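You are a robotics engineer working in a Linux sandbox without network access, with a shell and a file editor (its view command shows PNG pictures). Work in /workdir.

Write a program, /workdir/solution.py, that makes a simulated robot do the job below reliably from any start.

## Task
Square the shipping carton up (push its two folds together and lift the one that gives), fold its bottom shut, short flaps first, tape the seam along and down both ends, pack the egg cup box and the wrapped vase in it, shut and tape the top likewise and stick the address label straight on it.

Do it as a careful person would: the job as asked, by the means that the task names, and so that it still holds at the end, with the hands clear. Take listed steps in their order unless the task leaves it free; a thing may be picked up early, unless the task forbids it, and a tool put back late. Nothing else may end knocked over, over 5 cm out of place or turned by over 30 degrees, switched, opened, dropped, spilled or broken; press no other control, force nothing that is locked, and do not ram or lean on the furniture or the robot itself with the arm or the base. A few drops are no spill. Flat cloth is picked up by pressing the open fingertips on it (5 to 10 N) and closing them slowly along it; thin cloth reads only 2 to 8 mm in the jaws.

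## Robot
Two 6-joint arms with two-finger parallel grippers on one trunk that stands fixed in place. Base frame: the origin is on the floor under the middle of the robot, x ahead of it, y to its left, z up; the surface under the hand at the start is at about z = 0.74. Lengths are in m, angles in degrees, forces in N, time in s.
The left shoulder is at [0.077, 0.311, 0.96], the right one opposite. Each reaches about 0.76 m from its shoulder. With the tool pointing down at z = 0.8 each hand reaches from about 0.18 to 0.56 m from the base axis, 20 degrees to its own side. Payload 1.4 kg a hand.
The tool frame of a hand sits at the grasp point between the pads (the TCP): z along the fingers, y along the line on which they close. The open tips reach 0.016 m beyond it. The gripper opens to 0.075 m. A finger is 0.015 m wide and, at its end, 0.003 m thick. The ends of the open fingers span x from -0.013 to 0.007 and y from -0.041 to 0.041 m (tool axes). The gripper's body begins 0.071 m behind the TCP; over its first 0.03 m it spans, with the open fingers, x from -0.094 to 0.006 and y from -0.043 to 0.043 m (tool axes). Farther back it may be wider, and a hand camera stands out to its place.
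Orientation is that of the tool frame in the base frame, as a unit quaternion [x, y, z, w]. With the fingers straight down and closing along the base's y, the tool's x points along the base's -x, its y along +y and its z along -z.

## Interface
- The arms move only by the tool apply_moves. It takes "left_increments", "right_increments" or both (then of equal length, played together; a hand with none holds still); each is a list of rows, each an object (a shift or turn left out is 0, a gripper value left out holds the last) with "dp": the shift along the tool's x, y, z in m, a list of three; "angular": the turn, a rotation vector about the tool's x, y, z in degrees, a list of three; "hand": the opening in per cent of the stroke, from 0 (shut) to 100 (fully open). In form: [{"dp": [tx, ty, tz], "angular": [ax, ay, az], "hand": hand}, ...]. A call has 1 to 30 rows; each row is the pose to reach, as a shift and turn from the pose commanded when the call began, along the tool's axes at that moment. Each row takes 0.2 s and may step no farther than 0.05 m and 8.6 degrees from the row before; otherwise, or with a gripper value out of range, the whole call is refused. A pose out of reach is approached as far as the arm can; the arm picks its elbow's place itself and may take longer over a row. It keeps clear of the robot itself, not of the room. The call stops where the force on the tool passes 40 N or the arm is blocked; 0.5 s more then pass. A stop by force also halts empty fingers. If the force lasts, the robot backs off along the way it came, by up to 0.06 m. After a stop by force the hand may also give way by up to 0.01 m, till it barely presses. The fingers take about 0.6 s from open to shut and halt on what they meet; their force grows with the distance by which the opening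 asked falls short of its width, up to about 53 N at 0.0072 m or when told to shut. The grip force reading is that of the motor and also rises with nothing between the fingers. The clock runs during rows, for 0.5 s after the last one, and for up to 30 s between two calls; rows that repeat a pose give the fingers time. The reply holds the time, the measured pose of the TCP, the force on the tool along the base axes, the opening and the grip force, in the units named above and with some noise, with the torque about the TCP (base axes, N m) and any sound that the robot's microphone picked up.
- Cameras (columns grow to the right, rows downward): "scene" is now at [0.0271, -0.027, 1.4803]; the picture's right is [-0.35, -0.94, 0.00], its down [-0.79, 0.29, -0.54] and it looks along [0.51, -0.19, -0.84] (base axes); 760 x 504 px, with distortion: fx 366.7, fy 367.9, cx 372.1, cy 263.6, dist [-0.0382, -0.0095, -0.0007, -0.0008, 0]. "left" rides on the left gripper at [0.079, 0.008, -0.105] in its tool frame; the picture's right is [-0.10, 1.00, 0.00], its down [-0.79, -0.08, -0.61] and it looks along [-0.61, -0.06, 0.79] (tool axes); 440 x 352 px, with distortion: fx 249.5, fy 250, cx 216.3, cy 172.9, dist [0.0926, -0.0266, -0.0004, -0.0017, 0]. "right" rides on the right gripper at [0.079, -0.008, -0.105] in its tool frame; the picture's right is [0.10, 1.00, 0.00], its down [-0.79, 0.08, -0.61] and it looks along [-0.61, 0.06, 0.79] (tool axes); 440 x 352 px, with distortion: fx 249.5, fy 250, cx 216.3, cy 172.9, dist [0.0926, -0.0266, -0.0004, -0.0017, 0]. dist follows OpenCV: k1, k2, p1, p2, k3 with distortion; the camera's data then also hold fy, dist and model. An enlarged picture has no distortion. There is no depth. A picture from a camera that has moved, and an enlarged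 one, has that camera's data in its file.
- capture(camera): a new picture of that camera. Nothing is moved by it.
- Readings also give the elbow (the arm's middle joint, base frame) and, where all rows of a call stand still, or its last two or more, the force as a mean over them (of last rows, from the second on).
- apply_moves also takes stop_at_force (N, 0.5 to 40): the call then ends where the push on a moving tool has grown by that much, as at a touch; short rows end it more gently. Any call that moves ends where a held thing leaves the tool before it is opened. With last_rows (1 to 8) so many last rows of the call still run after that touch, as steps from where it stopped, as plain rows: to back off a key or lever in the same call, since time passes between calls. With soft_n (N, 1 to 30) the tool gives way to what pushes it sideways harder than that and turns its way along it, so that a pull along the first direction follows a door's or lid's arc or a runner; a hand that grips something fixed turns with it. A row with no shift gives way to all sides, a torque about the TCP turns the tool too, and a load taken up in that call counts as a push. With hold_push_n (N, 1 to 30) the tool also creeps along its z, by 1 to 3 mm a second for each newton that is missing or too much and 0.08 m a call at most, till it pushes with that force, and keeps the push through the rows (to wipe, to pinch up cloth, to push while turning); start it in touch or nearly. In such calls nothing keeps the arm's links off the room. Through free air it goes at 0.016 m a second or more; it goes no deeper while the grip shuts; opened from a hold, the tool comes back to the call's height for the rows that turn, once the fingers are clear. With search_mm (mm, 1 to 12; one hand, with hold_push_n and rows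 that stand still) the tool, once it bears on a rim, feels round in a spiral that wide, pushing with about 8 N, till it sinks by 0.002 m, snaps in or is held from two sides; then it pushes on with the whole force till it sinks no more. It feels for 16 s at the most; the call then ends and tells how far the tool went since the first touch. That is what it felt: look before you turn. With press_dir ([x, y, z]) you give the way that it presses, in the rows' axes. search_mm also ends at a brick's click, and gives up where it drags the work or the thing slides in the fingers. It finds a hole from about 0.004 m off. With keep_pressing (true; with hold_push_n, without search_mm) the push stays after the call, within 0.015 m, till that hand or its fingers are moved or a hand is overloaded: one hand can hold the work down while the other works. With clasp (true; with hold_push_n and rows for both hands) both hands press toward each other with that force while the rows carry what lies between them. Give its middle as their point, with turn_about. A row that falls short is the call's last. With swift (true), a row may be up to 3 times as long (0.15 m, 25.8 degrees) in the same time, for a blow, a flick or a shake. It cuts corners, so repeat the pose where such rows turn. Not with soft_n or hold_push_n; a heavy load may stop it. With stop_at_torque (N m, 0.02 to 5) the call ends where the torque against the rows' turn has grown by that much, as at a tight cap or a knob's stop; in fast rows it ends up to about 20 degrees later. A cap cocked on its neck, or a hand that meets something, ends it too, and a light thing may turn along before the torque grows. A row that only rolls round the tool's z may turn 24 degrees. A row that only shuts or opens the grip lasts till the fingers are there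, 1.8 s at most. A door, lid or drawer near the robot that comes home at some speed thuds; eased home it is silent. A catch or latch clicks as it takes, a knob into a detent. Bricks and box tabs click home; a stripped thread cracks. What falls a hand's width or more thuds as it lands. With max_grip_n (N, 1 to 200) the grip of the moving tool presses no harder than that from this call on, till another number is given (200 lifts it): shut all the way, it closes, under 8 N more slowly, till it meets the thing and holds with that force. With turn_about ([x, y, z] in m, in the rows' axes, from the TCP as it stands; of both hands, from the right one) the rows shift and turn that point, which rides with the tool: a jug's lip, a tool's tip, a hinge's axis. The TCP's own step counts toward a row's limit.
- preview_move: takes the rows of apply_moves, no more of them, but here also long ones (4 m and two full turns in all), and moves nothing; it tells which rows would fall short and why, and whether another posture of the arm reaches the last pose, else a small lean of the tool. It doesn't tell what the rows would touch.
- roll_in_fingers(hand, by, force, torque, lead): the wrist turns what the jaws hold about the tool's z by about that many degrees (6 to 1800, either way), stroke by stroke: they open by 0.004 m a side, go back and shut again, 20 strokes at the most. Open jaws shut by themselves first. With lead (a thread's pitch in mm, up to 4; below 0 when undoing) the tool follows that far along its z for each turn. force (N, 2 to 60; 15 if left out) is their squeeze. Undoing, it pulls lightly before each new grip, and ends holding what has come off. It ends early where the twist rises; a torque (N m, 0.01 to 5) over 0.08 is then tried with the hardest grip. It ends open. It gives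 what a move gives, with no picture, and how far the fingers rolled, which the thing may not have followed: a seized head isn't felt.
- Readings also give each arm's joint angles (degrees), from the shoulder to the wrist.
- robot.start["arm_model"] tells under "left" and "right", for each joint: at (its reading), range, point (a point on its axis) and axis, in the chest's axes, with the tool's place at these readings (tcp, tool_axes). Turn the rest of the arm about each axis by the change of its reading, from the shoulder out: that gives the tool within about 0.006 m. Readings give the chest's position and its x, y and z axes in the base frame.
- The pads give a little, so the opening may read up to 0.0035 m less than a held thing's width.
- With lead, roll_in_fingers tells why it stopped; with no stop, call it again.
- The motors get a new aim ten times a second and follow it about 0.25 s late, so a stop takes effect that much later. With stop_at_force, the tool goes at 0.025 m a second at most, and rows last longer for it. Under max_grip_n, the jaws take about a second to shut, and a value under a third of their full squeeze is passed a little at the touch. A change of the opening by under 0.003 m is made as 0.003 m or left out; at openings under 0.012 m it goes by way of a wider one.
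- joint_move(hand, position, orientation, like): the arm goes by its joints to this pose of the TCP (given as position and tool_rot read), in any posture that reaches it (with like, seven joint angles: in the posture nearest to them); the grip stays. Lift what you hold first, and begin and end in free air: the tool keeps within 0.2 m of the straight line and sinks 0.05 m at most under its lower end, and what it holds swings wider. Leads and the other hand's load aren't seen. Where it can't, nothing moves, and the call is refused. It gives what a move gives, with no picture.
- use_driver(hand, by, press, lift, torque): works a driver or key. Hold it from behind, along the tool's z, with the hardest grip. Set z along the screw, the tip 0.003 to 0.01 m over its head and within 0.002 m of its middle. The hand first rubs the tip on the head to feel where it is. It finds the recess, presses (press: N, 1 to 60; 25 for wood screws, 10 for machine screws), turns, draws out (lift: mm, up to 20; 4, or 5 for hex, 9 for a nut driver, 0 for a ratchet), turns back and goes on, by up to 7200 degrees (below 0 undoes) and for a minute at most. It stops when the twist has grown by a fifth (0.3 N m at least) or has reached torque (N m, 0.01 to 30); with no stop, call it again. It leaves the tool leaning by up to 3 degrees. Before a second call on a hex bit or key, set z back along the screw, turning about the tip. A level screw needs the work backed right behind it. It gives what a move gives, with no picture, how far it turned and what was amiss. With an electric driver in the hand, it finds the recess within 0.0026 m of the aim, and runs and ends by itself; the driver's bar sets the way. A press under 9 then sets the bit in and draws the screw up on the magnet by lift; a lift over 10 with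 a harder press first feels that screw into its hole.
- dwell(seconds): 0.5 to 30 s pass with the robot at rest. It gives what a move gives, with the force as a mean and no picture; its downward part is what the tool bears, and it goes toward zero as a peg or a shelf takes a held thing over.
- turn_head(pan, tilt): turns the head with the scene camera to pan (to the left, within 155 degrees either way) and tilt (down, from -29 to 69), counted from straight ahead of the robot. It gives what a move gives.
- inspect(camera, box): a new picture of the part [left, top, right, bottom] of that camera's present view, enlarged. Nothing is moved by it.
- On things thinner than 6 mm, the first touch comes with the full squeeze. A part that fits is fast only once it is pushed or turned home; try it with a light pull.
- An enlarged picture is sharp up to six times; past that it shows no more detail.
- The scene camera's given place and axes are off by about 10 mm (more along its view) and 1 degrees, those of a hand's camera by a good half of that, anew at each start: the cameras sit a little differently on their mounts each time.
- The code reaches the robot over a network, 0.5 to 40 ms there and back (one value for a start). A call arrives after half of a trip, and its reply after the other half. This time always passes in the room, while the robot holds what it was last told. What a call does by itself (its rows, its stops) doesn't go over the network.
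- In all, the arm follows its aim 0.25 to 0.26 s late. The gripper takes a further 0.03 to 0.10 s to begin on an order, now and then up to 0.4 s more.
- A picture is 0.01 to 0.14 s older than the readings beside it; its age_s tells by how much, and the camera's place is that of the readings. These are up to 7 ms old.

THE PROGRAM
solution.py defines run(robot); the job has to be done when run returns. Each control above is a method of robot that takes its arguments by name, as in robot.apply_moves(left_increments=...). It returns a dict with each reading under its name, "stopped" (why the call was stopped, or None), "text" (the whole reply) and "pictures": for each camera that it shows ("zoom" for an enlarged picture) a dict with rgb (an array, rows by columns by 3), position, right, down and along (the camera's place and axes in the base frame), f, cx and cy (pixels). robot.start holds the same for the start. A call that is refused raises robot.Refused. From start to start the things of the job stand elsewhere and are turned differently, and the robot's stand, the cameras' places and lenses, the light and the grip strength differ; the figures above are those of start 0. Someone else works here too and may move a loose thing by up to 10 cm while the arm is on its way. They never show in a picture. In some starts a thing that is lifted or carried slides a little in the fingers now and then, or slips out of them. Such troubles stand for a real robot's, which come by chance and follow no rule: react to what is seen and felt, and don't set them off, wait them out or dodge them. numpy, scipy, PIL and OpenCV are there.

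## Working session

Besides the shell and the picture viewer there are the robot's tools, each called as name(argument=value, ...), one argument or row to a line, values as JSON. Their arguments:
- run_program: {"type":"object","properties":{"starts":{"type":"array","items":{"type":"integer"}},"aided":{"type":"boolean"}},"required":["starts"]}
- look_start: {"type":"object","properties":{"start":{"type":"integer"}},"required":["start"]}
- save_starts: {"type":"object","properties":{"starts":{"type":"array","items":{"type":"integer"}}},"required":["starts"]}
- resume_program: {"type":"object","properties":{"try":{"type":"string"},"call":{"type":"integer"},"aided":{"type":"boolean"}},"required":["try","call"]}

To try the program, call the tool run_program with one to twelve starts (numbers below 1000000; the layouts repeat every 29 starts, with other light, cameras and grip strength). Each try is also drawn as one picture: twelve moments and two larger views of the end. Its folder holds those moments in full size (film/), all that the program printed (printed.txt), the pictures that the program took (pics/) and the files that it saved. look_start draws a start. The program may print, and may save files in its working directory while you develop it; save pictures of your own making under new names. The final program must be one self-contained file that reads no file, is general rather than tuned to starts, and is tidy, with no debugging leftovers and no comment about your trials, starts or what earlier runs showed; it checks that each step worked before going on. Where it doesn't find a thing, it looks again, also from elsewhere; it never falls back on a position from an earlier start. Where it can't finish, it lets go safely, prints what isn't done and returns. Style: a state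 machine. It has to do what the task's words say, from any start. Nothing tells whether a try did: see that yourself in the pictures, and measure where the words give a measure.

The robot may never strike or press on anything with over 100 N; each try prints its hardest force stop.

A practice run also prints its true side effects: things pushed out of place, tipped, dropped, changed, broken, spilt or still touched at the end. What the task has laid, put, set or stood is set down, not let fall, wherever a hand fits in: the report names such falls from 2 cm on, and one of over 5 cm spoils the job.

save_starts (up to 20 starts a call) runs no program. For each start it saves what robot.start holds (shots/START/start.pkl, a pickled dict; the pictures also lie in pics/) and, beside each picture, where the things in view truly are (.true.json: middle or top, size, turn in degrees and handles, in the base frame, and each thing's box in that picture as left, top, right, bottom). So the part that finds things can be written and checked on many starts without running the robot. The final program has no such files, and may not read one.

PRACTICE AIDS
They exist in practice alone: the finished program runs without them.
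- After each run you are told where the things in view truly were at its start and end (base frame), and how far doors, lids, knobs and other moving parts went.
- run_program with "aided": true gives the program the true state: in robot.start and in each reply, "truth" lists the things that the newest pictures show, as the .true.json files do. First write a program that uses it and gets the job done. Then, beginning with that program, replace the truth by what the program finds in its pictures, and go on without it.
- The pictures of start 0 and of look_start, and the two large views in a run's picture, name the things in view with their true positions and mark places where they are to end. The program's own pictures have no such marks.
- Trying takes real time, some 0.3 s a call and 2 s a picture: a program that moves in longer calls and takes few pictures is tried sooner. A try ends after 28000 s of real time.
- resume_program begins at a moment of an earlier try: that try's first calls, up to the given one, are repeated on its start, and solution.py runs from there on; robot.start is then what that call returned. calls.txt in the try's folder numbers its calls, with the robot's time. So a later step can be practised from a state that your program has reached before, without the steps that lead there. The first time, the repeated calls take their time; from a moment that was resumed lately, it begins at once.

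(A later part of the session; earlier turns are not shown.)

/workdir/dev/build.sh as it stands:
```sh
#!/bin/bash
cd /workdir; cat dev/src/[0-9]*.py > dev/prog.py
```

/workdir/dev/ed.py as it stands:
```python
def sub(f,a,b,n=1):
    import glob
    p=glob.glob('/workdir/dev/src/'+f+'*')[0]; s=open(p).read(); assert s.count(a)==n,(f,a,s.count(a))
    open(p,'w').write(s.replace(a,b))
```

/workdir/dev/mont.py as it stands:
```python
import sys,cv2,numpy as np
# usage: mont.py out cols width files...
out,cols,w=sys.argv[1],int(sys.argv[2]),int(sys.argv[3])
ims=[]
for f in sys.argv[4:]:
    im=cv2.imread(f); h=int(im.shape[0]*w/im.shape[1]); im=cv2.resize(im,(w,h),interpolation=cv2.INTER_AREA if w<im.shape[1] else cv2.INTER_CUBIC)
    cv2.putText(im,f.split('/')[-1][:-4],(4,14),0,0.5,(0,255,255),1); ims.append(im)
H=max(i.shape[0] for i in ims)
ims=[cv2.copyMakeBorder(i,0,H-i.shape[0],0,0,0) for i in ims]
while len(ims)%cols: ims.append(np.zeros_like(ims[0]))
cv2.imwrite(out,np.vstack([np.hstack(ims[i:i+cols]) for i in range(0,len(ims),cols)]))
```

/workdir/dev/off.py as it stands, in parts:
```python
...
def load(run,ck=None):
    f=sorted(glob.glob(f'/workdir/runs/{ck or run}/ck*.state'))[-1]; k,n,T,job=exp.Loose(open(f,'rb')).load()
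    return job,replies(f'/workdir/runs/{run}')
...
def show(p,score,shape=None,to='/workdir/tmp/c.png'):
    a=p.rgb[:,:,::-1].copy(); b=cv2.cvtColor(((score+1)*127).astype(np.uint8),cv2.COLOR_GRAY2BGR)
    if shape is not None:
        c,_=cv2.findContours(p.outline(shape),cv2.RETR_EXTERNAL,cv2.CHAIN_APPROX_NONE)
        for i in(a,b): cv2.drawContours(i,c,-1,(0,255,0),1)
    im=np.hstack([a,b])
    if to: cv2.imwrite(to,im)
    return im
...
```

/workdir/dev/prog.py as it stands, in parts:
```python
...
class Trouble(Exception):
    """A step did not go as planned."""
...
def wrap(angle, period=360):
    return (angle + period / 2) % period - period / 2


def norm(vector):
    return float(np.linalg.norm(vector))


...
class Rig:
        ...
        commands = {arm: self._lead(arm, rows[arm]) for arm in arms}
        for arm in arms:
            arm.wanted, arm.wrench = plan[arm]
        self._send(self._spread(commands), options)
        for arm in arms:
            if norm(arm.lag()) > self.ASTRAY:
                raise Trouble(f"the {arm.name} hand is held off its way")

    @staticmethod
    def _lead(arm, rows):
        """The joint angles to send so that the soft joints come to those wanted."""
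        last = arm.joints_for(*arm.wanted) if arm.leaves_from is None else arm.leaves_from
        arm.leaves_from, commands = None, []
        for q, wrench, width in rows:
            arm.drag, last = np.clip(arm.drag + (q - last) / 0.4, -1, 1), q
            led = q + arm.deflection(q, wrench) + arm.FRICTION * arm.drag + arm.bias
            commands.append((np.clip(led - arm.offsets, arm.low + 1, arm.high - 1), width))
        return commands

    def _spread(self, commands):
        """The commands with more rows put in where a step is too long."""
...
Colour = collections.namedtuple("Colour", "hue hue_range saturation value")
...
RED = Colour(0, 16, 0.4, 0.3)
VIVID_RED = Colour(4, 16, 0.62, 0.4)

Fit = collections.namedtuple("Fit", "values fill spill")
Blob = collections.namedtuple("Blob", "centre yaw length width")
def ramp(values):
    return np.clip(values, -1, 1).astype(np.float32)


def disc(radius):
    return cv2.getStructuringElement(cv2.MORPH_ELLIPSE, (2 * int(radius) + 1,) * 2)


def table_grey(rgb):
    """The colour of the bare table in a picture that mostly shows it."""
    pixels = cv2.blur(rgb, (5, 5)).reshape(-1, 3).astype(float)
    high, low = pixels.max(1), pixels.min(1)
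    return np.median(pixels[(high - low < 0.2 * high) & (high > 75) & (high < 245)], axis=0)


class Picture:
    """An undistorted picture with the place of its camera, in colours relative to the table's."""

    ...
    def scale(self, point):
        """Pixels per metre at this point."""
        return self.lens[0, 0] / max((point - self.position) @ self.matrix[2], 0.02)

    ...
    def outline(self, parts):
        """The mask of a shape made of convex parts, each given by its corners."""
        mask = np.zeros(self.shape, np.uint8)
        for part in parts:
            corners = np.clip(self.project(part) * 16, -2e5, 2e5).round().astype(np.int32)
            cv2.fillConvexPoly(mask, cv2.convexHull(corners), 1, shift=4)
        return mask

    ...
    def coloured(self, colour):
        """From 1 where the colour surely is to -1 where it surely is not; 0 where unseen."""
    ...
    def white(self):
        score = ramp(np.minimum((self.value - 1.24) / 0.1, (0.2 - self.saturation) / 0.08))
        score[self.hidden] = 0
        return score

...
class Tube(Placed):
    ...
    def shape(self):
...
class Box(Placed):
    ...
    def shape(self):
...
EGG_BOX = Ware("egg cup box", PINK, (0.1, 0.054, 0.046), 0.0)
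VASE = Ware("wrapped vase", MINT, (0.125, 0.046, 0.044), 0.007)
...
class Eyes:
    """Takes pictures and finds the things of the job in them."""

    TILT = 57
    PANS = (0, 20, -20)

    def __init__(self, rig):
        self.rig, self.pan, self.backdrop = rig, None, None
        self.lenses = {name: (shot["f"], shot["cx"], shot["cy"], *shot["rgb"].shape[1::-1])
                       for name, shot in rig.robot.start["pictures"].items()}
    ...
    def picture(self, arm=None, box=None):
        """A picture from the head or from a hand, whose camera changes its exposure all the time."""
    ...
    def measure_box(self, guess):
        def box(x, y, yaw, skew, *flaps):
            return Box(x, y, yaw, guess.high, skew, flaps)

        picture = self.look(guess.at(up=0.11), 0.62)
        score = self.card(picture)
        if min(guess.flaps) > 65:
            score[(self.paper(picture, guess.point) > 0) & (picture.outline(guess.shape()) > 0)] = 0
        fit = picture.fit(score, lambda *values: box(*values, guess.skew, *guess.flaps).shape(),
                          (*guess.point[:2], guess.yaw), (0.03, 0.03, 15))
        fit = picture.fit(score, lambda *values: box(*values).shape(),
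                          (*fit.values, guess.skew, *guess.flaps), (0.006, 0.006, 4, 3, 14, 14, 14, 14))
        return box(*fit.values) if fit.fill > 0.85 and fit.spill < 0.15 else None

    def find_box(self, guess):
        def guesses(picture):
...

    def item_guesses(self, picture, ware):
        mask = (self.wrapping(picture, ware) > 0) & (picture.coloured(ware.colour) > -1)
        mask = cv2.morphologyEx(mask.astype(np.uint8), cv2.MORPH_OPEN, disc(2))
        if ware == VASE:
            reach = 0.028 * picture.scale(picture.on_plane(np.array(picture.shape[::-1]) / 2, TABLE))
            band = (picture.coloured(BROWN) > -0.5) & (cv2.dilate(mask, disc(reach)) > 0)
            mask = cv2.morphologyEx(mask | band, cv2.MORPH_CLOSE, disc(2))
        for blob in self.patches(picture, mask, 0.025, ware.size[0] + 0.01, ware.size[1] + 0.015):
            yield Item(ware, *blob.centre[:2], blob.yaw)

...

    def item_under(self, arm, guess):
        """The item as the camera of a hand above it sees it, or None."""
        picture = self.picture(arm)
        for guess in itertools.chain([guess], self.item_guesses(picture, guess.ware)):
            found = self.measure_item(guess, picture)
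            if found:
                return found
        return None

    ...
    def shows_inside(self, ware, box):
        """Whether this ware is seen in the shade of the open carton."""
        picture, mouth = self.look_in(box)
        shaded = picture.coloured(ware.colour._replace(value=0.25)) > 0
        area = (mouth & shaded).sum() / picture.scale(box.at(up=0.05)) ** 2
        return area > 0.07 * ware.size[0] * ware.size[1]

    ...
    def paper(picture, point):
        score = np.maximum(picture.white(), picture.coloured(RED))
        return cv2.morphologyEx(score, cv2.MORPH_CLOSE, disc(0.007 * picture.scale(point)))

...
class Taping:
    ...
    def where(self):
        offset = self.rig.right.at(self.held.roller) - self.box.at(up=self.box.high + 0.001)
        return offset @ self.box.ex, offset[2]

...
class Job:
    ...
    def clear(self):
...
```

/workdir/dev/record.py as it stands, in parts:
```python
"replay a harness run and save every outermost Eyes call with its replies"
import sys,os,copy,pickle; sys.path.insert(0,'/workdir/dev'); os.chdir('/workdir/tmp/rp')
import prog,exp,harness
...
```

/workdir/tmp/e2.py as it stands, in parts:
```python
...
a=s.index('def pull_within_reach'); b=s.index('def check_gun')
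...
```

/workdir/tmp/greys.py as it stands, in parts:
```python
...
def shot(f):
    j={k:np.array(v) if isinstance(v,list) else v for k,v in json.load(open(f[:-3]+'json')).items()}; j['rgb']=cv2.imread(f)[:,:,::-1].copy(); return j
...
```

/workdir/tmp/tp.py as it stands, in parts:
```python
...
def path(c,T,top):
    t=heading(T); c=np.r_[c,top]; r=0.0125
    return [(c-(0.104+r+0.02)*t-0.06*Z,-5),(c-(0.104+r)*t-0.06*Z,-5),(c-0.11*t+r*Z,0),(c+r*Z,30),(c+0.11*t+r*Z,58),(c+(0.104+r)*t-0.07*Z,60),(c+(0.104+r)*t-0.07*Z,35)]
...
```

View /workdir/tmp/c.png

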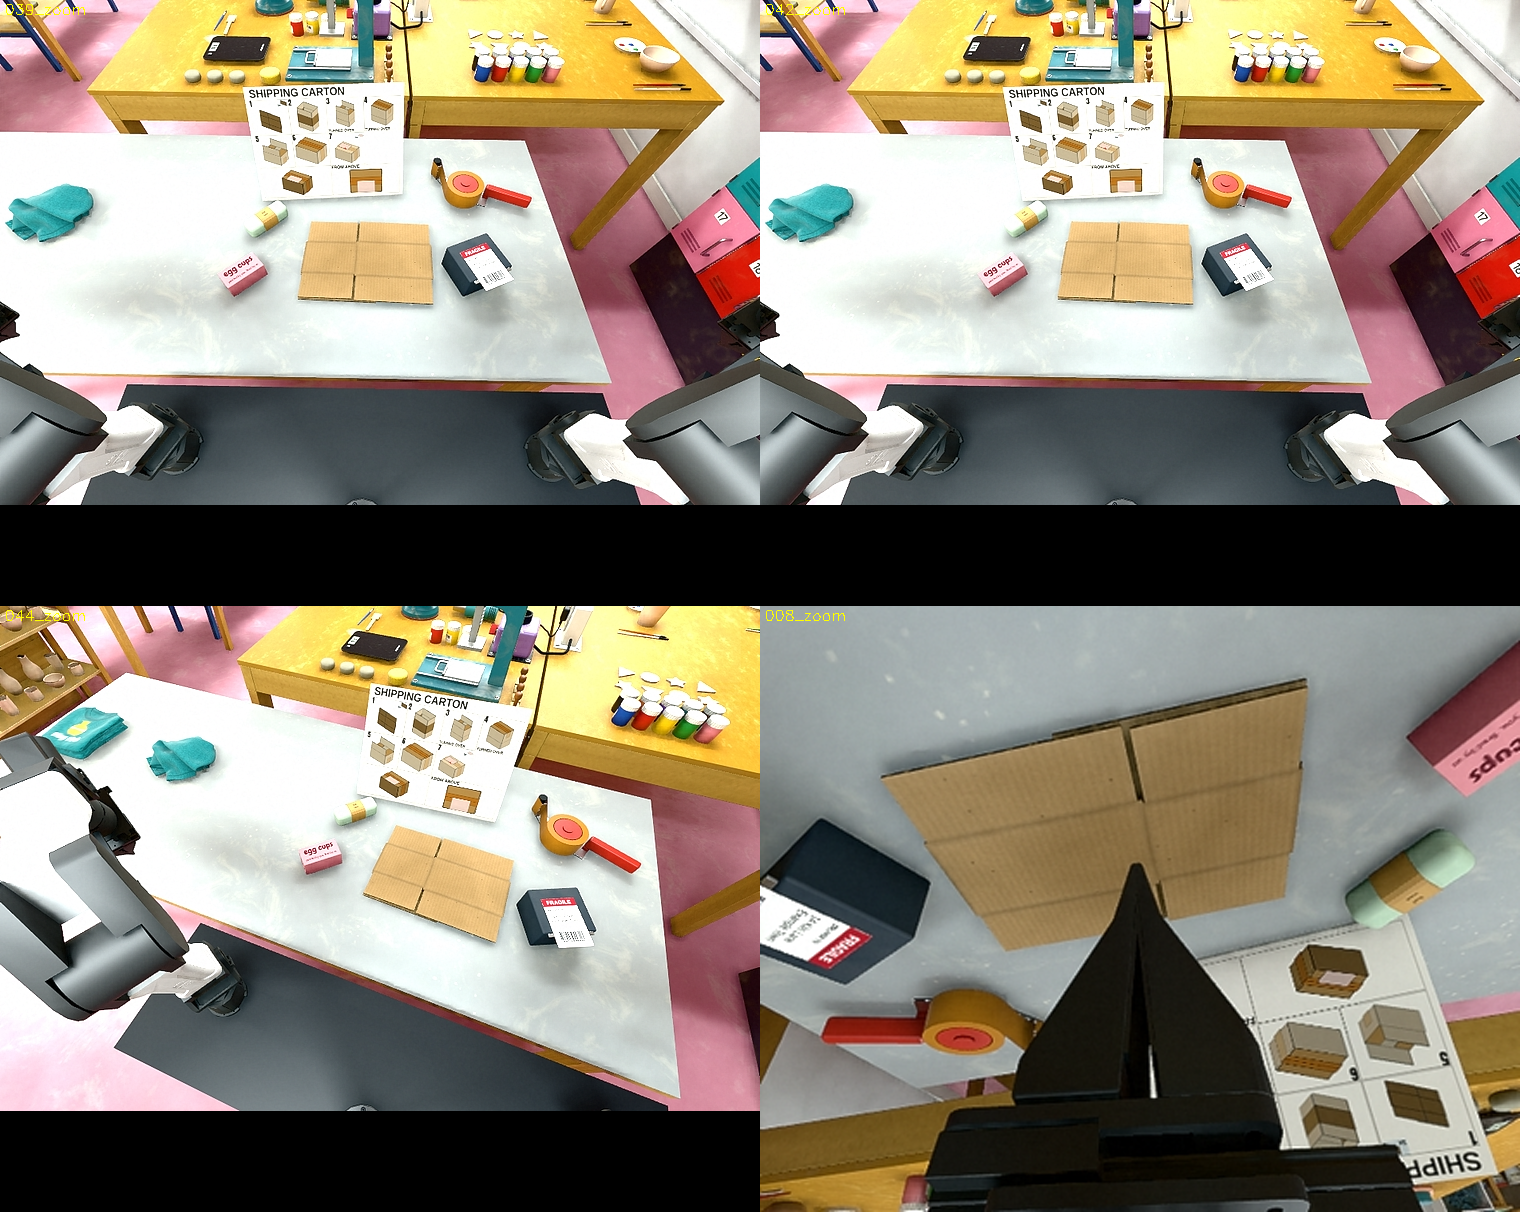

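```bash
cd /workdir; cat > dev/gainbench.py <<'E'
"replay recorded Eyes calls with the head (or hand) pictures brightened"
import sys,pickle,glob,copy; sys.path.insert(0,'/workdir/dev')
import prog, __main__
from prog import *
levels=[float(a) for a in sys.argv[1].split(',')]; names=sys.argv[2].split(',') if len(sys.argv)>2 and sys.argv[2] else None
class Fake:
    Refused=RuntimeError
    def __init__(s,calls,gain): s.calls=list(calls); s.gain=gain
    def __getattr__(s,name):
        def f(**k):
            while s.calls and s.calls[0][0]!=name: s.calls.pop(0)
            if not s.calls: raise Trouble('no more calls')
            r=dict(s.calls.pop(0)[1])
            if name=='inspect':
                z=dict(r['pictures']['zoom']); z['rgb']=np.clip(z['rgb']*s.gain,0,255).astype(np.uint8); r['pictures']={'zoom':z}; s.last=z
            return r
        return f
def diff(a,b):
    if a is None or b is None: return (0 if a is b else 99),f'{a and 1} vs {b and 1}'
    if isinstance(a,Placed):
        d=norm(a.point-b.point)*1000; t=abs(wrap(a.yaw-b.yaw,180 if isinstance(a,Item) else 360))
        x=max(np.abs(np.subtract(a.flaps,b.flaps)))/4 if isinstance(a,Box) else abs(a.angle-b.angle)/2 if isinstance(a,Tube) else 0
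        return max(d,t*1.5,x),f'{d:.1f}mm {t:.1f}deg {x:.1f}'
    if isinstance(a,(HeldGun,HeldLabel)):
        v=np.subtract(a.values,b.values); w=np.abs(v*([1000,1000,1.5,0.3][:len(v)]))
        return w.max(),str(v.round(4))
    if isinstance(a,(bool,np.bool_)): return 99*(a!=b),f'{a} vs {b}'
    return abs(a-b)*700,f'{a:.3f} vs {b:.3f}'
for f in sorted(glob.glob('/workdir/tmp/eyes_*.pkl')):
    B=pickle.load(open(f,'rb')); first=B[0]['calls']; first=[r for n,r in first if n=='inspect'][0]['pictures']['zoom']['rgb']
    g0=table_grey(first).max()
    for level in levels:
        gain=level/g0 if level else 1; grey=table_grey(np.clip(first*gain,0,255).astype(np.uint8)); bad=[]; tot=0
        for b in B:
            if names and b['name'] not in names: continue
            if b['hand'] or b['name']=='item_under': continue
            eyes,args=pickle.loads(b['state']); eyes.grey=grey; eyes.rig.robot=Fake(b['calls'],gain); tot+=1
            try: r=getattr(eyes,b['name'])(*args)
            except Trouble as e: r=None
            s,t=diff(r,b['result'])
            if s>3:
                bad.append(f"{b['name']}@{b['n']} {t}")
                cv2.imwrite(f"/workdir/tmp/gb_{b['run']}_{level:.0f}_{b['n']}.png",eyes.rig.robot.last['rgb'][:,:,::-1])
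        print(f[-16:],'level',level,'grey',grey.round(),len(bad),'of',tot); [print('    ',x) for x in bad]; sys.stdout.flush()
E
sed -n 1,40p dev/src/30_rig.py; sh dev/build.sh; time python3 dev/gainbench.py 0
```

```text
# -------------------------------------------------------------------------------------- motion

class Rig:
    """Moves both arms along legs; a leg is a dict that gives some arms a Goal each."""

    ROW_TIME, ROWS, ROW_SHIFT, ROW_TURN, ROW_FORCE = 0.2, 30, 0.046, 8, 4
    ASTRAY = 0.075

    def __init__(self, robot):
        self.robot = robot
        self.left, self.right = self.arms = Arm("left"), Arm("right")
        self.sounds = collections.Counter()
        for arm in self.arms:
            arm.read(robot.start)
            arm.sent = arm.reading[1]
            arm.stay()

    def call(self, name, **arguments):
        try:
            reply = getattr(self.robot, name)(**arguments)
        except self.robot.Refused as refusal:
            raise Trouble(f"{name} was refused: {refusal}") from refusal
        if "left_position" in reply:
            for arm in self.arms:
                arm.read(reply)
        for line in re.findall(r"heard:(.*)", reply.get("text", "")):
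            self.sounds.update(re.findall(r"\w+", line))
        return reply

    def heard(self, sound):
        """How often this sound came since the last time of asking."""
        return self.sounds.pop(sound, 0)

    def wait(self, seconds):
        self.call("dwell", seconds=seconds)

    def move(self, *legs, speed=0.15, turn=35, by_joints=False, **options):
        """Play the legs one after the other, in straight lines or by the joints."""
        arms = [arm for arm in self.arms if any(arm in leg for leg in legs)]
        rows = {arm: [] for arm in arms}
_130_start22.pkl level 0.0 grey [156. 163. 160.] 0 of 68
s_130_start3.pkl level 0.0 grey [148. 156. 150.] 0 of 63
real	0m27.447s
user	0m27.301s
sys	0m0.484s
```

```bash
cd /workdir; (python3 dev/gainbench.py 105,200 > tmp/g1.txt &  python3 dev/gainbench.py 220,245 > tmp/g2.txt; wait); cat tmp/g1.txt tmp/g2.txt
```

```text
_130_start22.pkl level 105.0 grey [102. 106. 104.] 0 of 68
_130_start22.pkl level 200.0 grey [187. 195. 191.] 0 of 68
s_130_start3.pkl level 105.0 grey [102. 107. 103.] 3 of 63
     find_box@393 0.5mm 0.0deg 3.4
     find_box@473 None vs 1
     find_box@492 None vs 1
s_130_start3.pkl level 200.0 grey [183. 192. 184.] 0 of 63
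_130_start22.pkl level 220.0 grey [199. 207. 202.] 2 of 68
     find_item@45 None vs 1
     find_item@65 None vs 1
_130_start22.pkl level 245.0 grey [189. 191. 186.] 4 of 68
     find_item@42 None vs 1
     find_item@45 None vs 1
     find_item@65 None vs 1
     gun_in_hand@395 [ 4.400e-03  2.000e-04 -2.335e-01]
s_130_start3.pkl level 220.0 grey [190. 200. 191.] 2 of 63
     find_item@45 None vs 1
     find_box@393 0.8mm 0.1deg 3.2
s_130_start3.pkl level 245.0 grey [192. 199. 190.] 5 of 63
     find_label@37 None vs 1
     find_item@42 None vs 1
     find_item@45 None vs 1
     find_item@65 None vs 1
     find_box@492 3.2mm 0.1deg 0.2
```

```bash
cd /workdir; cat dev/itembench.py; python3 dev/mont.py tmp/c.png 3 520 tmp/gb_130_start3_105_473.png tmp/gb_130_start3_105_492.png tmp/gb_130_start3_105_393.png tmp/gb_130_start3_245_42.png tmp/gb_130_start3_245_45.png tmp/gb_130_start3_245_37.png; grep -n "def seek" -A28 dev/src/50_wares.py
```

```text
import sys,pickle; sys.path.insert(0,'/workdir/dev')
from prog import *
import off, multiprocessing as mp
B=pickle.load(open('/workdir/tmp/bench_items.pkl','rb'))
GAIN=float(sys.argv[1]) if len(sys.argv)>1 else 1
def one(b):
    arm=Arm('left'); arm.read(b['reply']); m=np.zeros(6)
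    if b['cal']: arm.offsets,arm.base,m=b['cal']; arm.read(b['reply'])
    shot=dict(b['shot']); g=table_grey(shot['rgb']).max()
    if GAIN>1: shot['rgb']=np.clip(shot['rgb']*max(GAIN/g,1),0,255).astype(np.uint8)
    p=Picture(shot,table_grey(shot['rgb']),arm); p.place(m); p.rgb=shot['rgb']
    T=[t for t in b['truth'] or [] if t['name'] in(EGG_BOX.name,VASE.name)]
    aimed=arm.at(TIP+(-0.02,0,0.11))
    if not T: return None
    t=min(T,key=lambda t:norm((t['centre']-aimed)[:2])); ware=EGG_BOX if t['name']==EGG_BOX.name else VASE
    e=Eyes.__new__(Eyes); e.picture=lambda arm:p; fits=[]; f=p.fit
    def fit(*a,**k): r=f(*a,**k); fits.append(r); return r
    p.fit=fit
    r=e.item_under(arm,Item(ware,*(np.array(t['centre'][:2])+(0.006,-0.005)),t['yaw']+5)); best=max(fits,key=lambda f:f.fill-f.spill)
    im=off.show(p,e.wrapping(p,ware),r and r.shape(),None)
    return b['run'],b['n'],ware.name[:3],round(table_grey(shot['rgb']).max()),round(best.fill,2),round(best.spill,2),r and (round(1000*norm((r.point-t['centre'])[:2])),round(wrap(r.yaw-t['yaw'],180))),im
with mp.Pool(4) as P: R=[r for r in P.map(one,B) if r]
R.sort(key=lambda r:(r[6] is not None,r[4]-r[5]-(r[6][0]/50 if r[6] else 0)))
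print(len(R),'fail',sum(r[6] is None for r in R),'err',np.percentile([r[6][0] for r in R if r[6]],[50,90,100]),np.percentile([abs(r[6][1]) for r in R if r[6]],[50,90,100]))
for r in R[:9]: print(*r[:7])
ims=[cv2.resize(r[7],(500,200),interpolation=cv2.INTER_AREA) for r in R[:9]]
cv2.imwrite('/workdir/tmp/c.png',np.vstack([np.hstack(ims[i:i+3]) for i in(0,3,6)]))
66:def seek(rig, eyes, ware):
67-    """Find a ware with the head's camera, or else with that of the left hand."""
68-    arm = rig.left
69-    rig.aside(arm)
70-    try:
71-        return eyes.find_item(ware)
72-    except Trouble:
73-        for spot in np.array([(0.27, 0.6, 1), (0.42, 0.47, 1), (0.45, 0.27, 1), (0.38, 0.05, 1)]):
74-            rig.fly({arm: Goal(spot, aim(yaw_of(spot - arm.base), 70), OPEN)})
75-            seen = eyes.item_under(arm, Item(ware, *spot[:2], 0))
76-            if seen:
77-                return seen
78-        raise
79-
80-
81-def take_hold(rig, eyes, item):
82-    """Close the left hand on the item, after checking from above it that it still lies there."""
83-    arm = rig.left
84-    rig.relax()
85-    for _ in range(4):
86-        grasp, yaw = plan_grasp(arm, item)
87-        rig.fly({arm: hover(grasp.goal(item.centre, yaw))})
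88-        rig.settle(arm)
89-        seen = eyes.item_under(arm, item)
90-        if not seen:
91-            seen = seek(rig, eyes, item.ware)
92-            rig.fly({arm: hover(grasp.goal(item.centre, yaw))})
93-        if norm(seen.point - item.point) < 0.015 and abs(wrap(seen.yaw - yaw, 180)) < 6:
94-            break
```

View /workdir/tmp/c.png

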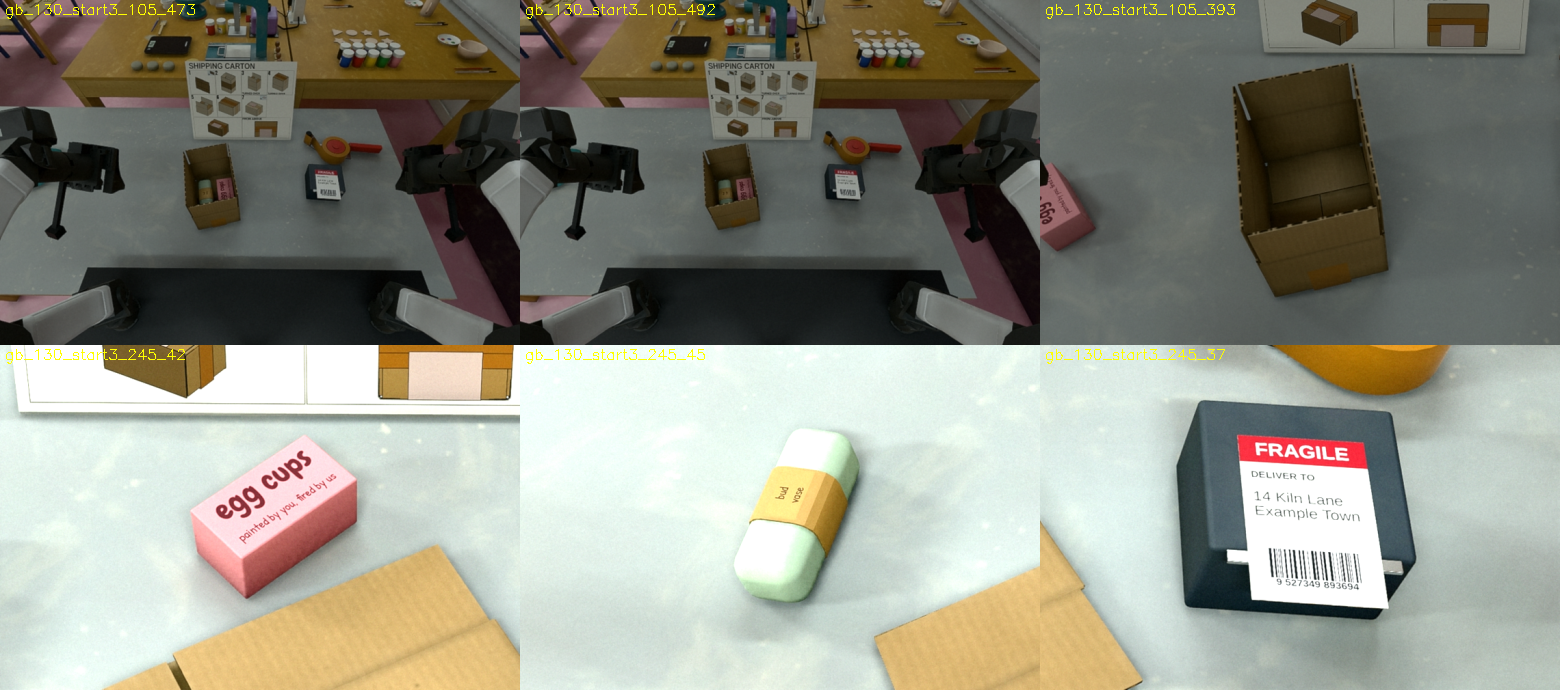

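```bash
cd /workdir; cat > dev/margins.py <<'E'
"fill/spill of the last fit of each recorded call"
import sys; A=sys.argv[1:]; sys.argv=['x','0','none']; sys.path.insert(0,'/workdir/dev')
from gainbench import *
fits=[]; of=Picture.fit
def fit(s,*a,**k): r=of(s,*a,**k); fits.append(r); return r
Picture.fit=fit
level=float(A[0]); names=A[1].split(',')
for f in sorted(glob.glob('/workdir/tmp/eyes_*.pkl')):
    B=pickle.load(open(f,'rb')); first=[r for n,r in B[0]['calls'] if n=='inspect'][0]['pictures']['zoom']['rgb']
    gain=level/table_grey(first).max() if level else 1; grey=table_grey(np.clip(first*gain,0,255).astype(np.uint8)); out=[]
    for b in B:
        if b['name'] not in names or b['hand']: continue
        eyes,args=pickle.loads(b['state']); eyes.grey=grey; eyes.rig.robot=Fake(b['calls'],gain); fits.clear()
        try: r=getattr(eyes,b['name'])(*args)
        except Trouble: r=None
        if fits:
            x=fits[-1] if b['name']=='find_box' else max(fits,key=lambda f:f.fill-f.spill)
            out.append(f"{b['name'][-5:]}{b['n']}:{x.fill:.2f}/{x.spill:.2f}{'' if r else '!'}")
    print(f[-12:],' '.join(out))
E
python3 dev/margins.py 0 find_box | tail -2;  python3 dev/margins.py 105 find_box | tail -2
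```

```text
_start22.pkl d_box201:0.99/0.00 d_box204:0.99/0.00 d_box217:0.99/0.00 d_box241:0.99/0.00 d_box253:0.96/0.00 d_box272:0.96/0.00 d_box326:0.96/0.00 d_box391:0.99/0.00 d_box408:0.99/0.00 d_box410:0.99/0.00 d_box425:0.99/0.00 d_box437:0.98/0.00 d_box442:0.99/0.00 d_box455:0.99/0.00 d_box470:0.96/0.00 d_box484:0.96/0.00 d_box498:0.86/0.00 d_box503:0.86/0.00 d_box515:0.91/0.00 d_box538:0.93/0.00 d_box550:0.89/0.00 d_box575:0.95/0.00 d_box602:0.95/0.00 d_box664:0.99/0.00 d_box683:0.99/0.00 d_box696:0.99/0.00 d_box739:0.98/0.00
0_start3.pkl d_box162:0.97/0.00 d_box165:0.97/0.00 d_box178:0.99/0.00 d_box202:0.98/0.00 d_box212:0.96/0.00 d_box235:0.96/0.00 d_box276:0.96/0.00 d_box344:0.99/0.00 d_box365:0.99/0.00 d_box367:0.99/0.00 d_box380:0.99/0.00 d_box393:0.98/0.00 d_box398:0.98/0.00 d_box412:0.99/0.00 d_box428:0.90/0.00 d_box445:0.90/0.00 d_box473:0.85/0.00 d_box492:0.85/0.00 d_box502:0.93/0.00 d_box524:0.97/0.00 d_box535:0.91/0.00 d_box560:0.97/0.00 d_box584:0.97/0.00 d_box649:0.99/0.00 d_box668:0.99/0.00 d_box683:0.99/0.00 d_box724:0.98/0.00
_start22.pkl d_box201:0.99/0.00 d_box204:0.98/0.00 d_box217:0.99/0.00 d_box241:0.99/0.00 d_box253:0.96/0.00 d_box272:0.96/0.00 d_box326:0.96/0.00 d_box391:0.99/0.00 d_box408:0.99/0.00 d_box410:0.99/0.00 d_box425:0.99/0.00 d_box437:0.98/0.00 d_box442:0.99/0.00 d_box455:0.99/0.00 d_box470:0.95/0.00 d_box484:0.95/0.00 d_box498:0.86/0.00 d_box503:0.86/0.00 d_box515:0.91/0.00 d_box538:0.93/0.00 d_box550:0.89/0.00 d_box575:0.95/0.00 d_box602:0.95/0.00 d_box664:0.99/0.00 d_box683:0.99/0.00 d_box696:0.99/0.00 d_box739:0.98/0.00
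0_start3.pkl d_box162:0.97/0.00 d_box165:0.97/0.00 d_box178:0.98/0.00 d_box202:0.98/0.00 d_box212:0.96/0.00 d_box235:0.96/0.00 d_box276:0.96/0.00 d_box344:0.99/0.00 d_box365:0.99/0.00 d_box367:0.99/0.00 d_box380:0.99/0.00 d_box393:0.98/0.00 d_box398:0.99/0.00 d_box412:0.99/0.00 d_box428:0.90/0.00 d_box445:0.89/0.00 d_box473:0.83/0.00! d_box492:0.83/0.00! d_box502:0.93/0.00 d_box524:0.97/0.00 d_box535:0.91/0.00 d_box560:0.97/0.00 d_box584:0.97/0.00 d_box649:0.99/0.00 d_box668:0.99/0.00 d_box683:0.99/0.00 d_box724:0.98/0.00
```

```bash
cd /workdir; python3 - <<'E'
import sys; sys.path.insert(0,'dev')
from ed import sub
sub('40','''    pixels = cv2.blur(rgb, (5, 5)).reshape(-1, 3).astype(float)
    high, low = pixels.max(1), pixels.min(1)
    return np.median(pixels[(high - low < 0.2 * high) & (high > 75) & (high < 245)], axis=0)
''','''    pixels = cv2.blur(rgb, (5, 5)).reshape(-1, 3).astype(float)
    high, low = pixels.max(1), pixels.min(1)
    plain = (high - low < 0.2 * high) & (high > 60)
    plain &= high > 0.55 * np.percentile(high[plain], 70)
    tint = np.median(pixels[plain & (high <= max(CLIPPED, np.percentile(high[plain], 10)))], axis=0)
    return tint * np.median(high[plain]) / tint.max()
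''')
sub('40','''VIVID_RED = Colour(4, 16, 0.62, 0.4)
''','''VIVID_RED = Colour(4, 16, 0.62, 0.4)
CLIPPED = 247
''')
sub('48','''        if min(guess.flaps) > 65:
            score[(self.paper(picture, guess.point) > 0) & (picture.outline(guess.shape()) > 0)] = 0
''','''        if min(guess.flaps) > 65:
            others = self.paper(picture, guess.point) > 0
        else:
            others = self.shaded(picture, EGG_BOX) | self.shaded(picture, VASE)
        score[others & (picture.outline(guess.shape()) > 0)] = 0
''')
sub('48','''fit.fill > 0.85 and fit.spill < 0.15 else None

    def find_box''','''fit.fill > 0.8 and fit.spill < 0.15 else None

    def find_box''')
sub('48','''    def item_guesses(self''','''    @staticmethod
    def shaded(picture, ware):
        return picture.coloured(ware.colour._replace(value=0.25)) > 0

    def item_guesses(self''')
sub('48','''        shaded = picture.coloured(ware.colour._replace(value=0.25)) > 0
        area = (mouth & shaded).sum()''','''        area = (mouth & self.shaded(picture, ware)).sum()''')
E
sh dev/build.sh; python3 dev/margins.py 0 find_box | tail -2; cat > tmp/v.py <<'E'
import sys; sys.argv=['x','0','none']; sys.path.insert(0,'/workdir/dev')
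from gainbench import *
import off
def grab(run,n,level=0):
    B=pickle.load(open(f'/workdir/tmp/eyes_{run}.pkl','rb')); first=[r for n_,r in B[0]['calls'] if n_=='inspect'][0]['pictures']['zoom']['rgb']
    gain=level/table_grey(first).max() if level else 1; grey=table_grey(np.clip(first*gain,0,255).astype(np.uint8))
    b=[b for b in B if b['n']==n][0]; eyes,args=pickle.loads(b['state']); eyes.grey=grey; eyes.rig.robot=Fake(b['calls'],gain)
    ims=[]; of=Picture.fit; last={}
    def fit(s,score,shape,*a,**k):
        r=of(s,score,shape,*a,**k); s.rgb=eyes.rig.robot.last['rgb']
        if b['name']=='find_box' or not last or r.fill-r.spill>last['q']: last.update(q=r.fill-r.spill,im=off.show(s,score,shape(*r.values),None),r=r)
        return r
    Picture.fit=fit
    try: r=getattr(eyes,b['name'])(*args)
    except Trouble: r=None
    Picture.fit=of
    print(run,n,b['name'],grey.round(),last and (round(last['r'].fill,2),round(last['r'].spill,2)),diff(r,b['result'])[1])
    return cv2.resize(last['im'],(760,252),interpolation=cv2.INTER_AREA) if last else np.zeros((252,760,3),np.uint8)
def sheet(*items):
    ims=[grab(*i) for i in items]; ims+= [ims[0]*0]*(len(ims)%2)
    cv2.imwrite('/workdir/tmp/c.png',np.vstack([np.hstack(ims[i:i+2]) for i in range(0,len(ims),2)]))
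E
python3 -c "
import sys; sys.path.insert(0,'tmp')
from v import *
sheet(('130_start3',473),('130_start22',550),('130_start3',535),('130_start3',428))" | tail -4
```

```text
_start22.pkl d_box201:0.99/0.00 d_box204:0.99/0.00 d_box217:0.99/0.00 d_box241:0.99/0.00 d_box253:0.96/0.00 d_box272:0.96/0.00 d_box326:0.96/0.00 d_box391:0.99/0.00 d_box408:0.99/0.00 d_box410:0.99/0.00 d_box425:0.99/0.00 d_box437:0.98/0.00 d_box442:0.99/0.00 d_box455:0.99/0.00 d_box470:0.98/0.00 d_box484:0.98/0.00 d_box498:0.96/0.00 d_box503:0.96/0.00 d_box515:0.98/0.00 d_box538:0.98/0.00 d_box550:0.95/0.00 d_box575:0.98/0.00 d_box602:0.98/0.00 d_box664:0.99/0.00 d_box683:0.99/0.00 d_box696:0.99/0.00 d_box739:0.98/0.00
0_start3.pkl d_box162:0.97/0.00 d_box165:0.97/0.00 d_box178:0.98/0.00 d_box202:0.98/0.00 d_box212:0.96/0.00 d_box235:0.96/0.00 d_box276:0.96/0.00 d_box344:0.99/0.00 d_box365:0.99/0.00 d_box367:0.99/0.00 d_box380:0.99/0.00 d_box393:0.98/0.00 d_box398:0.99/0.00 d_box412:0.99/0.00 d_box428:0.97/0.00 d_box445:0.97/0.00 d_box473:0.96/0.00 d_box492:0.95/0.00 d_box502:0.97/0.00 d_box524:0.98/0.00 d_box535:0.96/0.00 d_box560:0.98/0.00 d_box584:0.98/0.00 d_box649:0.99/0.00 d_box668:0.99/0.00 d_box683:0.99/0.00 d_box724:0.98/0.00
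130_start3 473 find_box [150. 158. 152.] (np.float64(0.96), np.float64(0.0)) 3.2mm 0.6deg 0.4
130_start22 550 find_box [158. 165. 162.] (np.float64(0.95), np.float64(0.0)) 0.5mm 0.0deg 0.7
130_start3 535 find_box [150. 158. 152.] (np.float64(0.96), np.float64(0.0)) 0.3mm 0.0deg 0.3
130_start3 428 find_box [150. 158. 152.] (np.float64(0.97), np.float64(0.0)) 0.2mm 0.0deg 0.0
```

View /workdir/tmp/c.png

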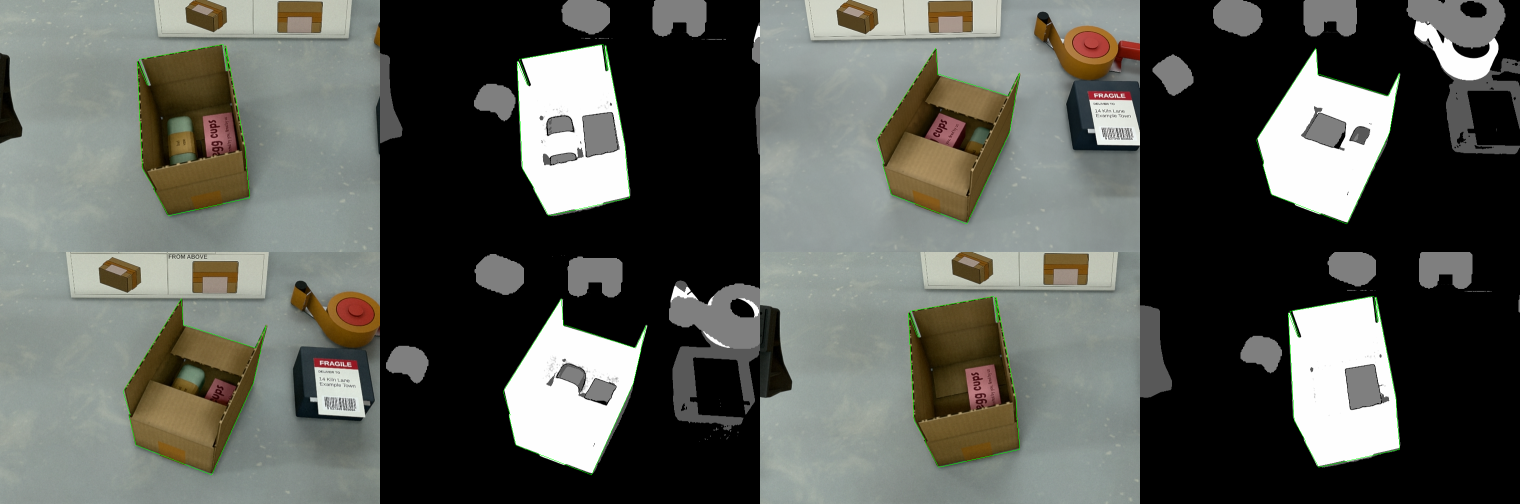

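```bash
cd /workdir; N=find_flat,find_tube,find_item,find_label,measure_label,label_in_hand,find_gun,measure_gun,gun_in_hand; (python3 dev/margins.py 0 $N | tail -2 > tmp/g1.txt & python3 dev/margins.py 240 $N | tail -2 > tmp/g2.txt; wait); cat tmp/g1.txt; echo; cat tmp/g2.txt
```

```text
_start22.pkl _flat4:0.98/0.00 _flat32:0.99/0.00 d_gun35:0.93/0.01 label37:0.99/0.01 _item42:0.98/0.00 _item45:0.96/0.00 _item65:0.95/0.00 _flat86:0.99/0.00 _flat99:0.99/0.00 _flat111:1.00/0.00 _flat123:0.99/0.00 _flat134:0.99/0.00 _tube157:0.99/0.00 _tube168:0.98/0.00 _tube184:0.98/0.00 _tube187:0.98/0.00 d_gun277:0.93/0.01 d_gun290:0.96/0.04 d_gun305:0.96/0.04 _hand323:0.73/0.07 _hand334:0.71/0.03 _hand395:0.73/0.06 d_gun580:0.96/0.05 _hand599:0.72/0.07 _hand608:0.63/0.03 _hand668:0.72/0.06 label699:0.99/0.01 _hand720:0.95/0.00 label740:1.00/0.00 d_gun756:0.95/0.02 d_gun770:0.95/0.03
0_start3.pkl _flat4:0.99/0.00 _flat32:0.99/0.00 d_gun35:0.91/0.00 label37:1.00/0.01 _item42:0.97/0.00 _item45:0.94/0.00 _item65:0.97/0.00 _flat83:0.99/0.00 _flat94:0.99/0.00 _tube117:0.99/0.00 _tube130:0.98/0.00 _tube145:0.99/0.00 _tube148:0.99/0.00 d_gun240:0.91/0.00 d_gun257:0.95/0.01 _hand273:0.72/0.08 _hand284:0.70/0.03 _hand348:0.72/0.08 d_gun565:0.96/0.02 _hand581:0.69/0.08 _hand590:0.62/0.03 _hand653:0.69/0.10 label686:1.00/0.01 _hand706:0.95/0.00 label725:0.99/0.00 d_gun742:0.95/0.01

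_start22.pkl _flat4:0.98/0.00 _flat32:0.99/0.00 d_gun35:0.93/0.01 label37:0.00/0.00! _item42:0.53/0.00! _item45:0.49/0.00! _item65:0.49/0.00! _flat86:0.99/0.00 _flat99:0.99/0.00 _flat111:1.00/0.00 _flat123:0.99/0.00 _flat134:0.99/0.00 _tube157:0.99/0.00 _tube168:0.98/0.00 _tube184:0.98/0.00 _tube187:0.98/0.00 d_gun277:0.93/0.01 d_gun290:0.96/0.04 d_gun305:0.96/0.04 _hand323:0.72/0.07 _hand334:0.71/0.03 _hand395:0.72/0.07 d_gun580:0.96/0.05 _hand599:0.72/0.07 _hand608:0.63/0.02 _hand668:0.72/0.07 label699:0.00/0.00! _hand720:0.31/0.00! label740:0.16/0.00! d_gun756:0.95/0.02 d_gun770:0.95/0.03
0_start3.pkl _flat4:0.99/0.00 _flat32:0.99/0.00 d_gun35:0.91/0.00 label37:0.00/0.00! _item42:0.65/0.00! _item45:0.44/0.00! _item65:0.65/0.00! _flat83:0.99/0.00 _flat94:0.99/0.00 _tube117:0.99/0.00 _tube130:0.98/0.00 _tube145:0.99/0.00 _tube148:0.99/0.00 d_gun240:0.91/0.00 d_gun257:0.95/0.01 _hand273:0.72/0.08 _hand284:0.70/0.03 _hand348:0.72/0.08 d_gun565:0.96/0.02 _hand581:0.69/0.08 _hand590:0.62/0.03 _hand653:0.69/0.09 label686:0.00/0.00! _hand706:0.31/0.00! label725:0.16/0.00! d_gun742:0.95/0.01
```

```bash
cd /workdir; python3 - <<'E'
import sys; sys.path.insert(0,'dev')
from ed import sub
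sub('40','''        red, green, _ = cv2.split(cv2.blur(shot["rgb"], (3, 3)).astype(np.float32))
        self.glare, self.blush = (np.maximum(red, green) > 247) & (self.saturation < 0.3), red - green
''','''        red, green, blue = cv2.split(cv2.blur(shot["rgb"], (3, 3)).astype(np.float32))
        self.glare, self.blush = (np.maximum(red, green) > CLIPPED) & (self.saturation < 0.3), red - green
        self.blank = np.minimum.reduce([red, green, blue]) > CLIPPED
''')
sub('40','''    def white(self):
        score = ramp(np.minimum((self.value - 1.24) / 0.1, (0.2 - self.saturation) / 0.08))
        score[self.hidden] = 0
        return score
''','''    def white(self, radius):
        """Where white is; glare counts for half, and for nothing if a disc of this radius fits in it."""
        score = ramp(np.minimum((self.value - 1.24) / 0.1, (0.2 - self.saturation) / 0.08))
        score[self.blank] = np.maximum(score[self.blank], 0.5)
        score[self.hidden | (cv2.morphologyEx(self.blank.astype(np.uint8), cv2.MORPH_OPEN, disc(radius)) > 0)] = 0
        return score
''')
sub('48','''        score = np.maximum(picture.white(), picture.coloured(RED))
        return cv2.morphologyEx(score, cv2.MORPH_CLOSE, disc(0.007 * picture.scale(point)))
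''','''        scale = picture.scale(point)
        score = np.maximum(picture.white(0.022 * scale), picture.coloured(RED))
        return cv2.morphologyEx(score, cv2.MORPH_CLOSE, disc(0.007 * scale))
''')
sub('48','''        """Where the ware's colour is; in a hand camera's glare, pink keeps a blush and mint turns white."""
        score = picture.coloured(ware.colour)
        if picture.arm:
            washed = ramp(picture.blush / 9 - 1) * (-0.5 if ware == VASE else 1)
            score = np.where(picture.glare, washed, score)
''','''        """Where the ware's colour is; in glare, pink keeps a blush and mint turns white."""
        washed = ramp(picture.blush / 9 - 1) * (-0.5 if ware == VASE else 1)
        score = np.where(picture.glare, washed, picture.coloured(ware.colour))
''')
E
sh dev/build.sh; N=find_item,find_label,measure_label,label_in_hand; for p in "0 200" "215 230" "245 260"; do for l in $p; do (python3 dev/margins.py $l $N | tail -2 | sed "s/^/$l /" > tmp/g$l.txt) & done; wait; for l in $p; do cat tmp/g$l.txt; done; done; python3 dev/itembench.py | head -4;  python3 dev/itembench.py 235 | head -4
```

```text
0 _start22.pkl label37:0.99/0.01 _item42:0.98/0.00 _item45:0.96/0.00 _item65:0.95/0.00 label699:0.99/0.01 _hand720:0.95/0.00 label740:1.00/0.00
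0 0_start3.pkl label37:1.00/0.01 _item42:0.97/0.00 _item45:0.94/0.00 _item65:0.97/0.00 label686:1.00/0.01 _hand706:0.95/0.00 label725:0.99/0.00
200 _start22.pkl label37:0.99/0.01 _item42:0.98/0.00 _item45:0.96/0.00 _item65:0.95/0.00 label699:0.99/0.01 _hand720:0.95/0.00 label740:1.00/0.00
200 0_start3.pkl label37:1.00/0.01 _item42:0.97/0.00 _item45:0.94/0.00 _item65:0.97/0.00 label686:0.99/0.01 _hand706:0.95/0.00 label725:0.99/0.00
215 _start22.pkl label37:0.98/0.01 _item42:0.98/0.00 _item45:0.96/0.00 _item65:0.96/0.00 label699:0.98/0.01 _hand720:0.95/0.00 label740:0.99/0.00
215 0_start3.pkl label37:0.99/0.01 _item42:0.97/0.00 _item45:0.93/0.00 _item65:0.97/0.00 label686:0.99/0.01 _hand706:0.94/0.00 label725:0.98/0.00
230 _start22.pkl label37:0.99/0.01 _item42:0.97/0.00 _item45:0.96/0.00 _item65:0.95/0.00 label699:0.99/0.01 _hand720:0.95/0.00 label740:0.99/0.00
230 0_start3.pkl label37:0.99/0.01 _item42:0.96/0.00 _item45:0.94/0.00 _item65:0.96/0.00 label686:0.99/0.01 _hand706:0.95/0.00 label725:0.98/0.00
245 _start22.pkl label37:0.99/0.01 _item42:0.97/0.00 _item45:0.97/0.33! _item65:0.96/0.34! label699:0.99/0.01 _hand720:0.95/0.00 label740:0.99/0.00
245 0_start3.pkl label37:0.00/0.00! _item42:0.97/0.00 _item45:0.94/0.27! _item65:0.96/0.00 label686:1.00/0.01 _hand706:0.95/0.00 label725:0.98/0.00
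260 _start22.pkl label37:0.00/0.00! _item42:0.96/0.00 _item45:1.00/0.86! _item65:1.00/0.93! label699:0.00/0.00! _hand720:0.96/0.01 label740:0.99/0.00
260 0_start3.pkl label37:0.00/0.00! _item42:0.97/0.00 _item45:0.97/0.55! _item65:0.97/0.00 label686:0.00/0.00! _hand706:0.95/0.16 label725:0.98/0.00
91 fail 3 err [ 5.  13.3 18. ] [1.  1.3 3. ]
113_start0 442 wra 157 0.0 0.0 None
113_start0 444 wra 130 0.0 0.0 None
114_start0 461 wra 144 0.0 0.0 None
91 fail 8 err [ 4.  11.8 18. ] [1.  1.8 3. ]
113_start0 442 wra 234 0.0 0.0 None
113_start0 444 wra 234 0.0 0.0 None
114_start0 461 wra 235 0.0 0.0 None
```

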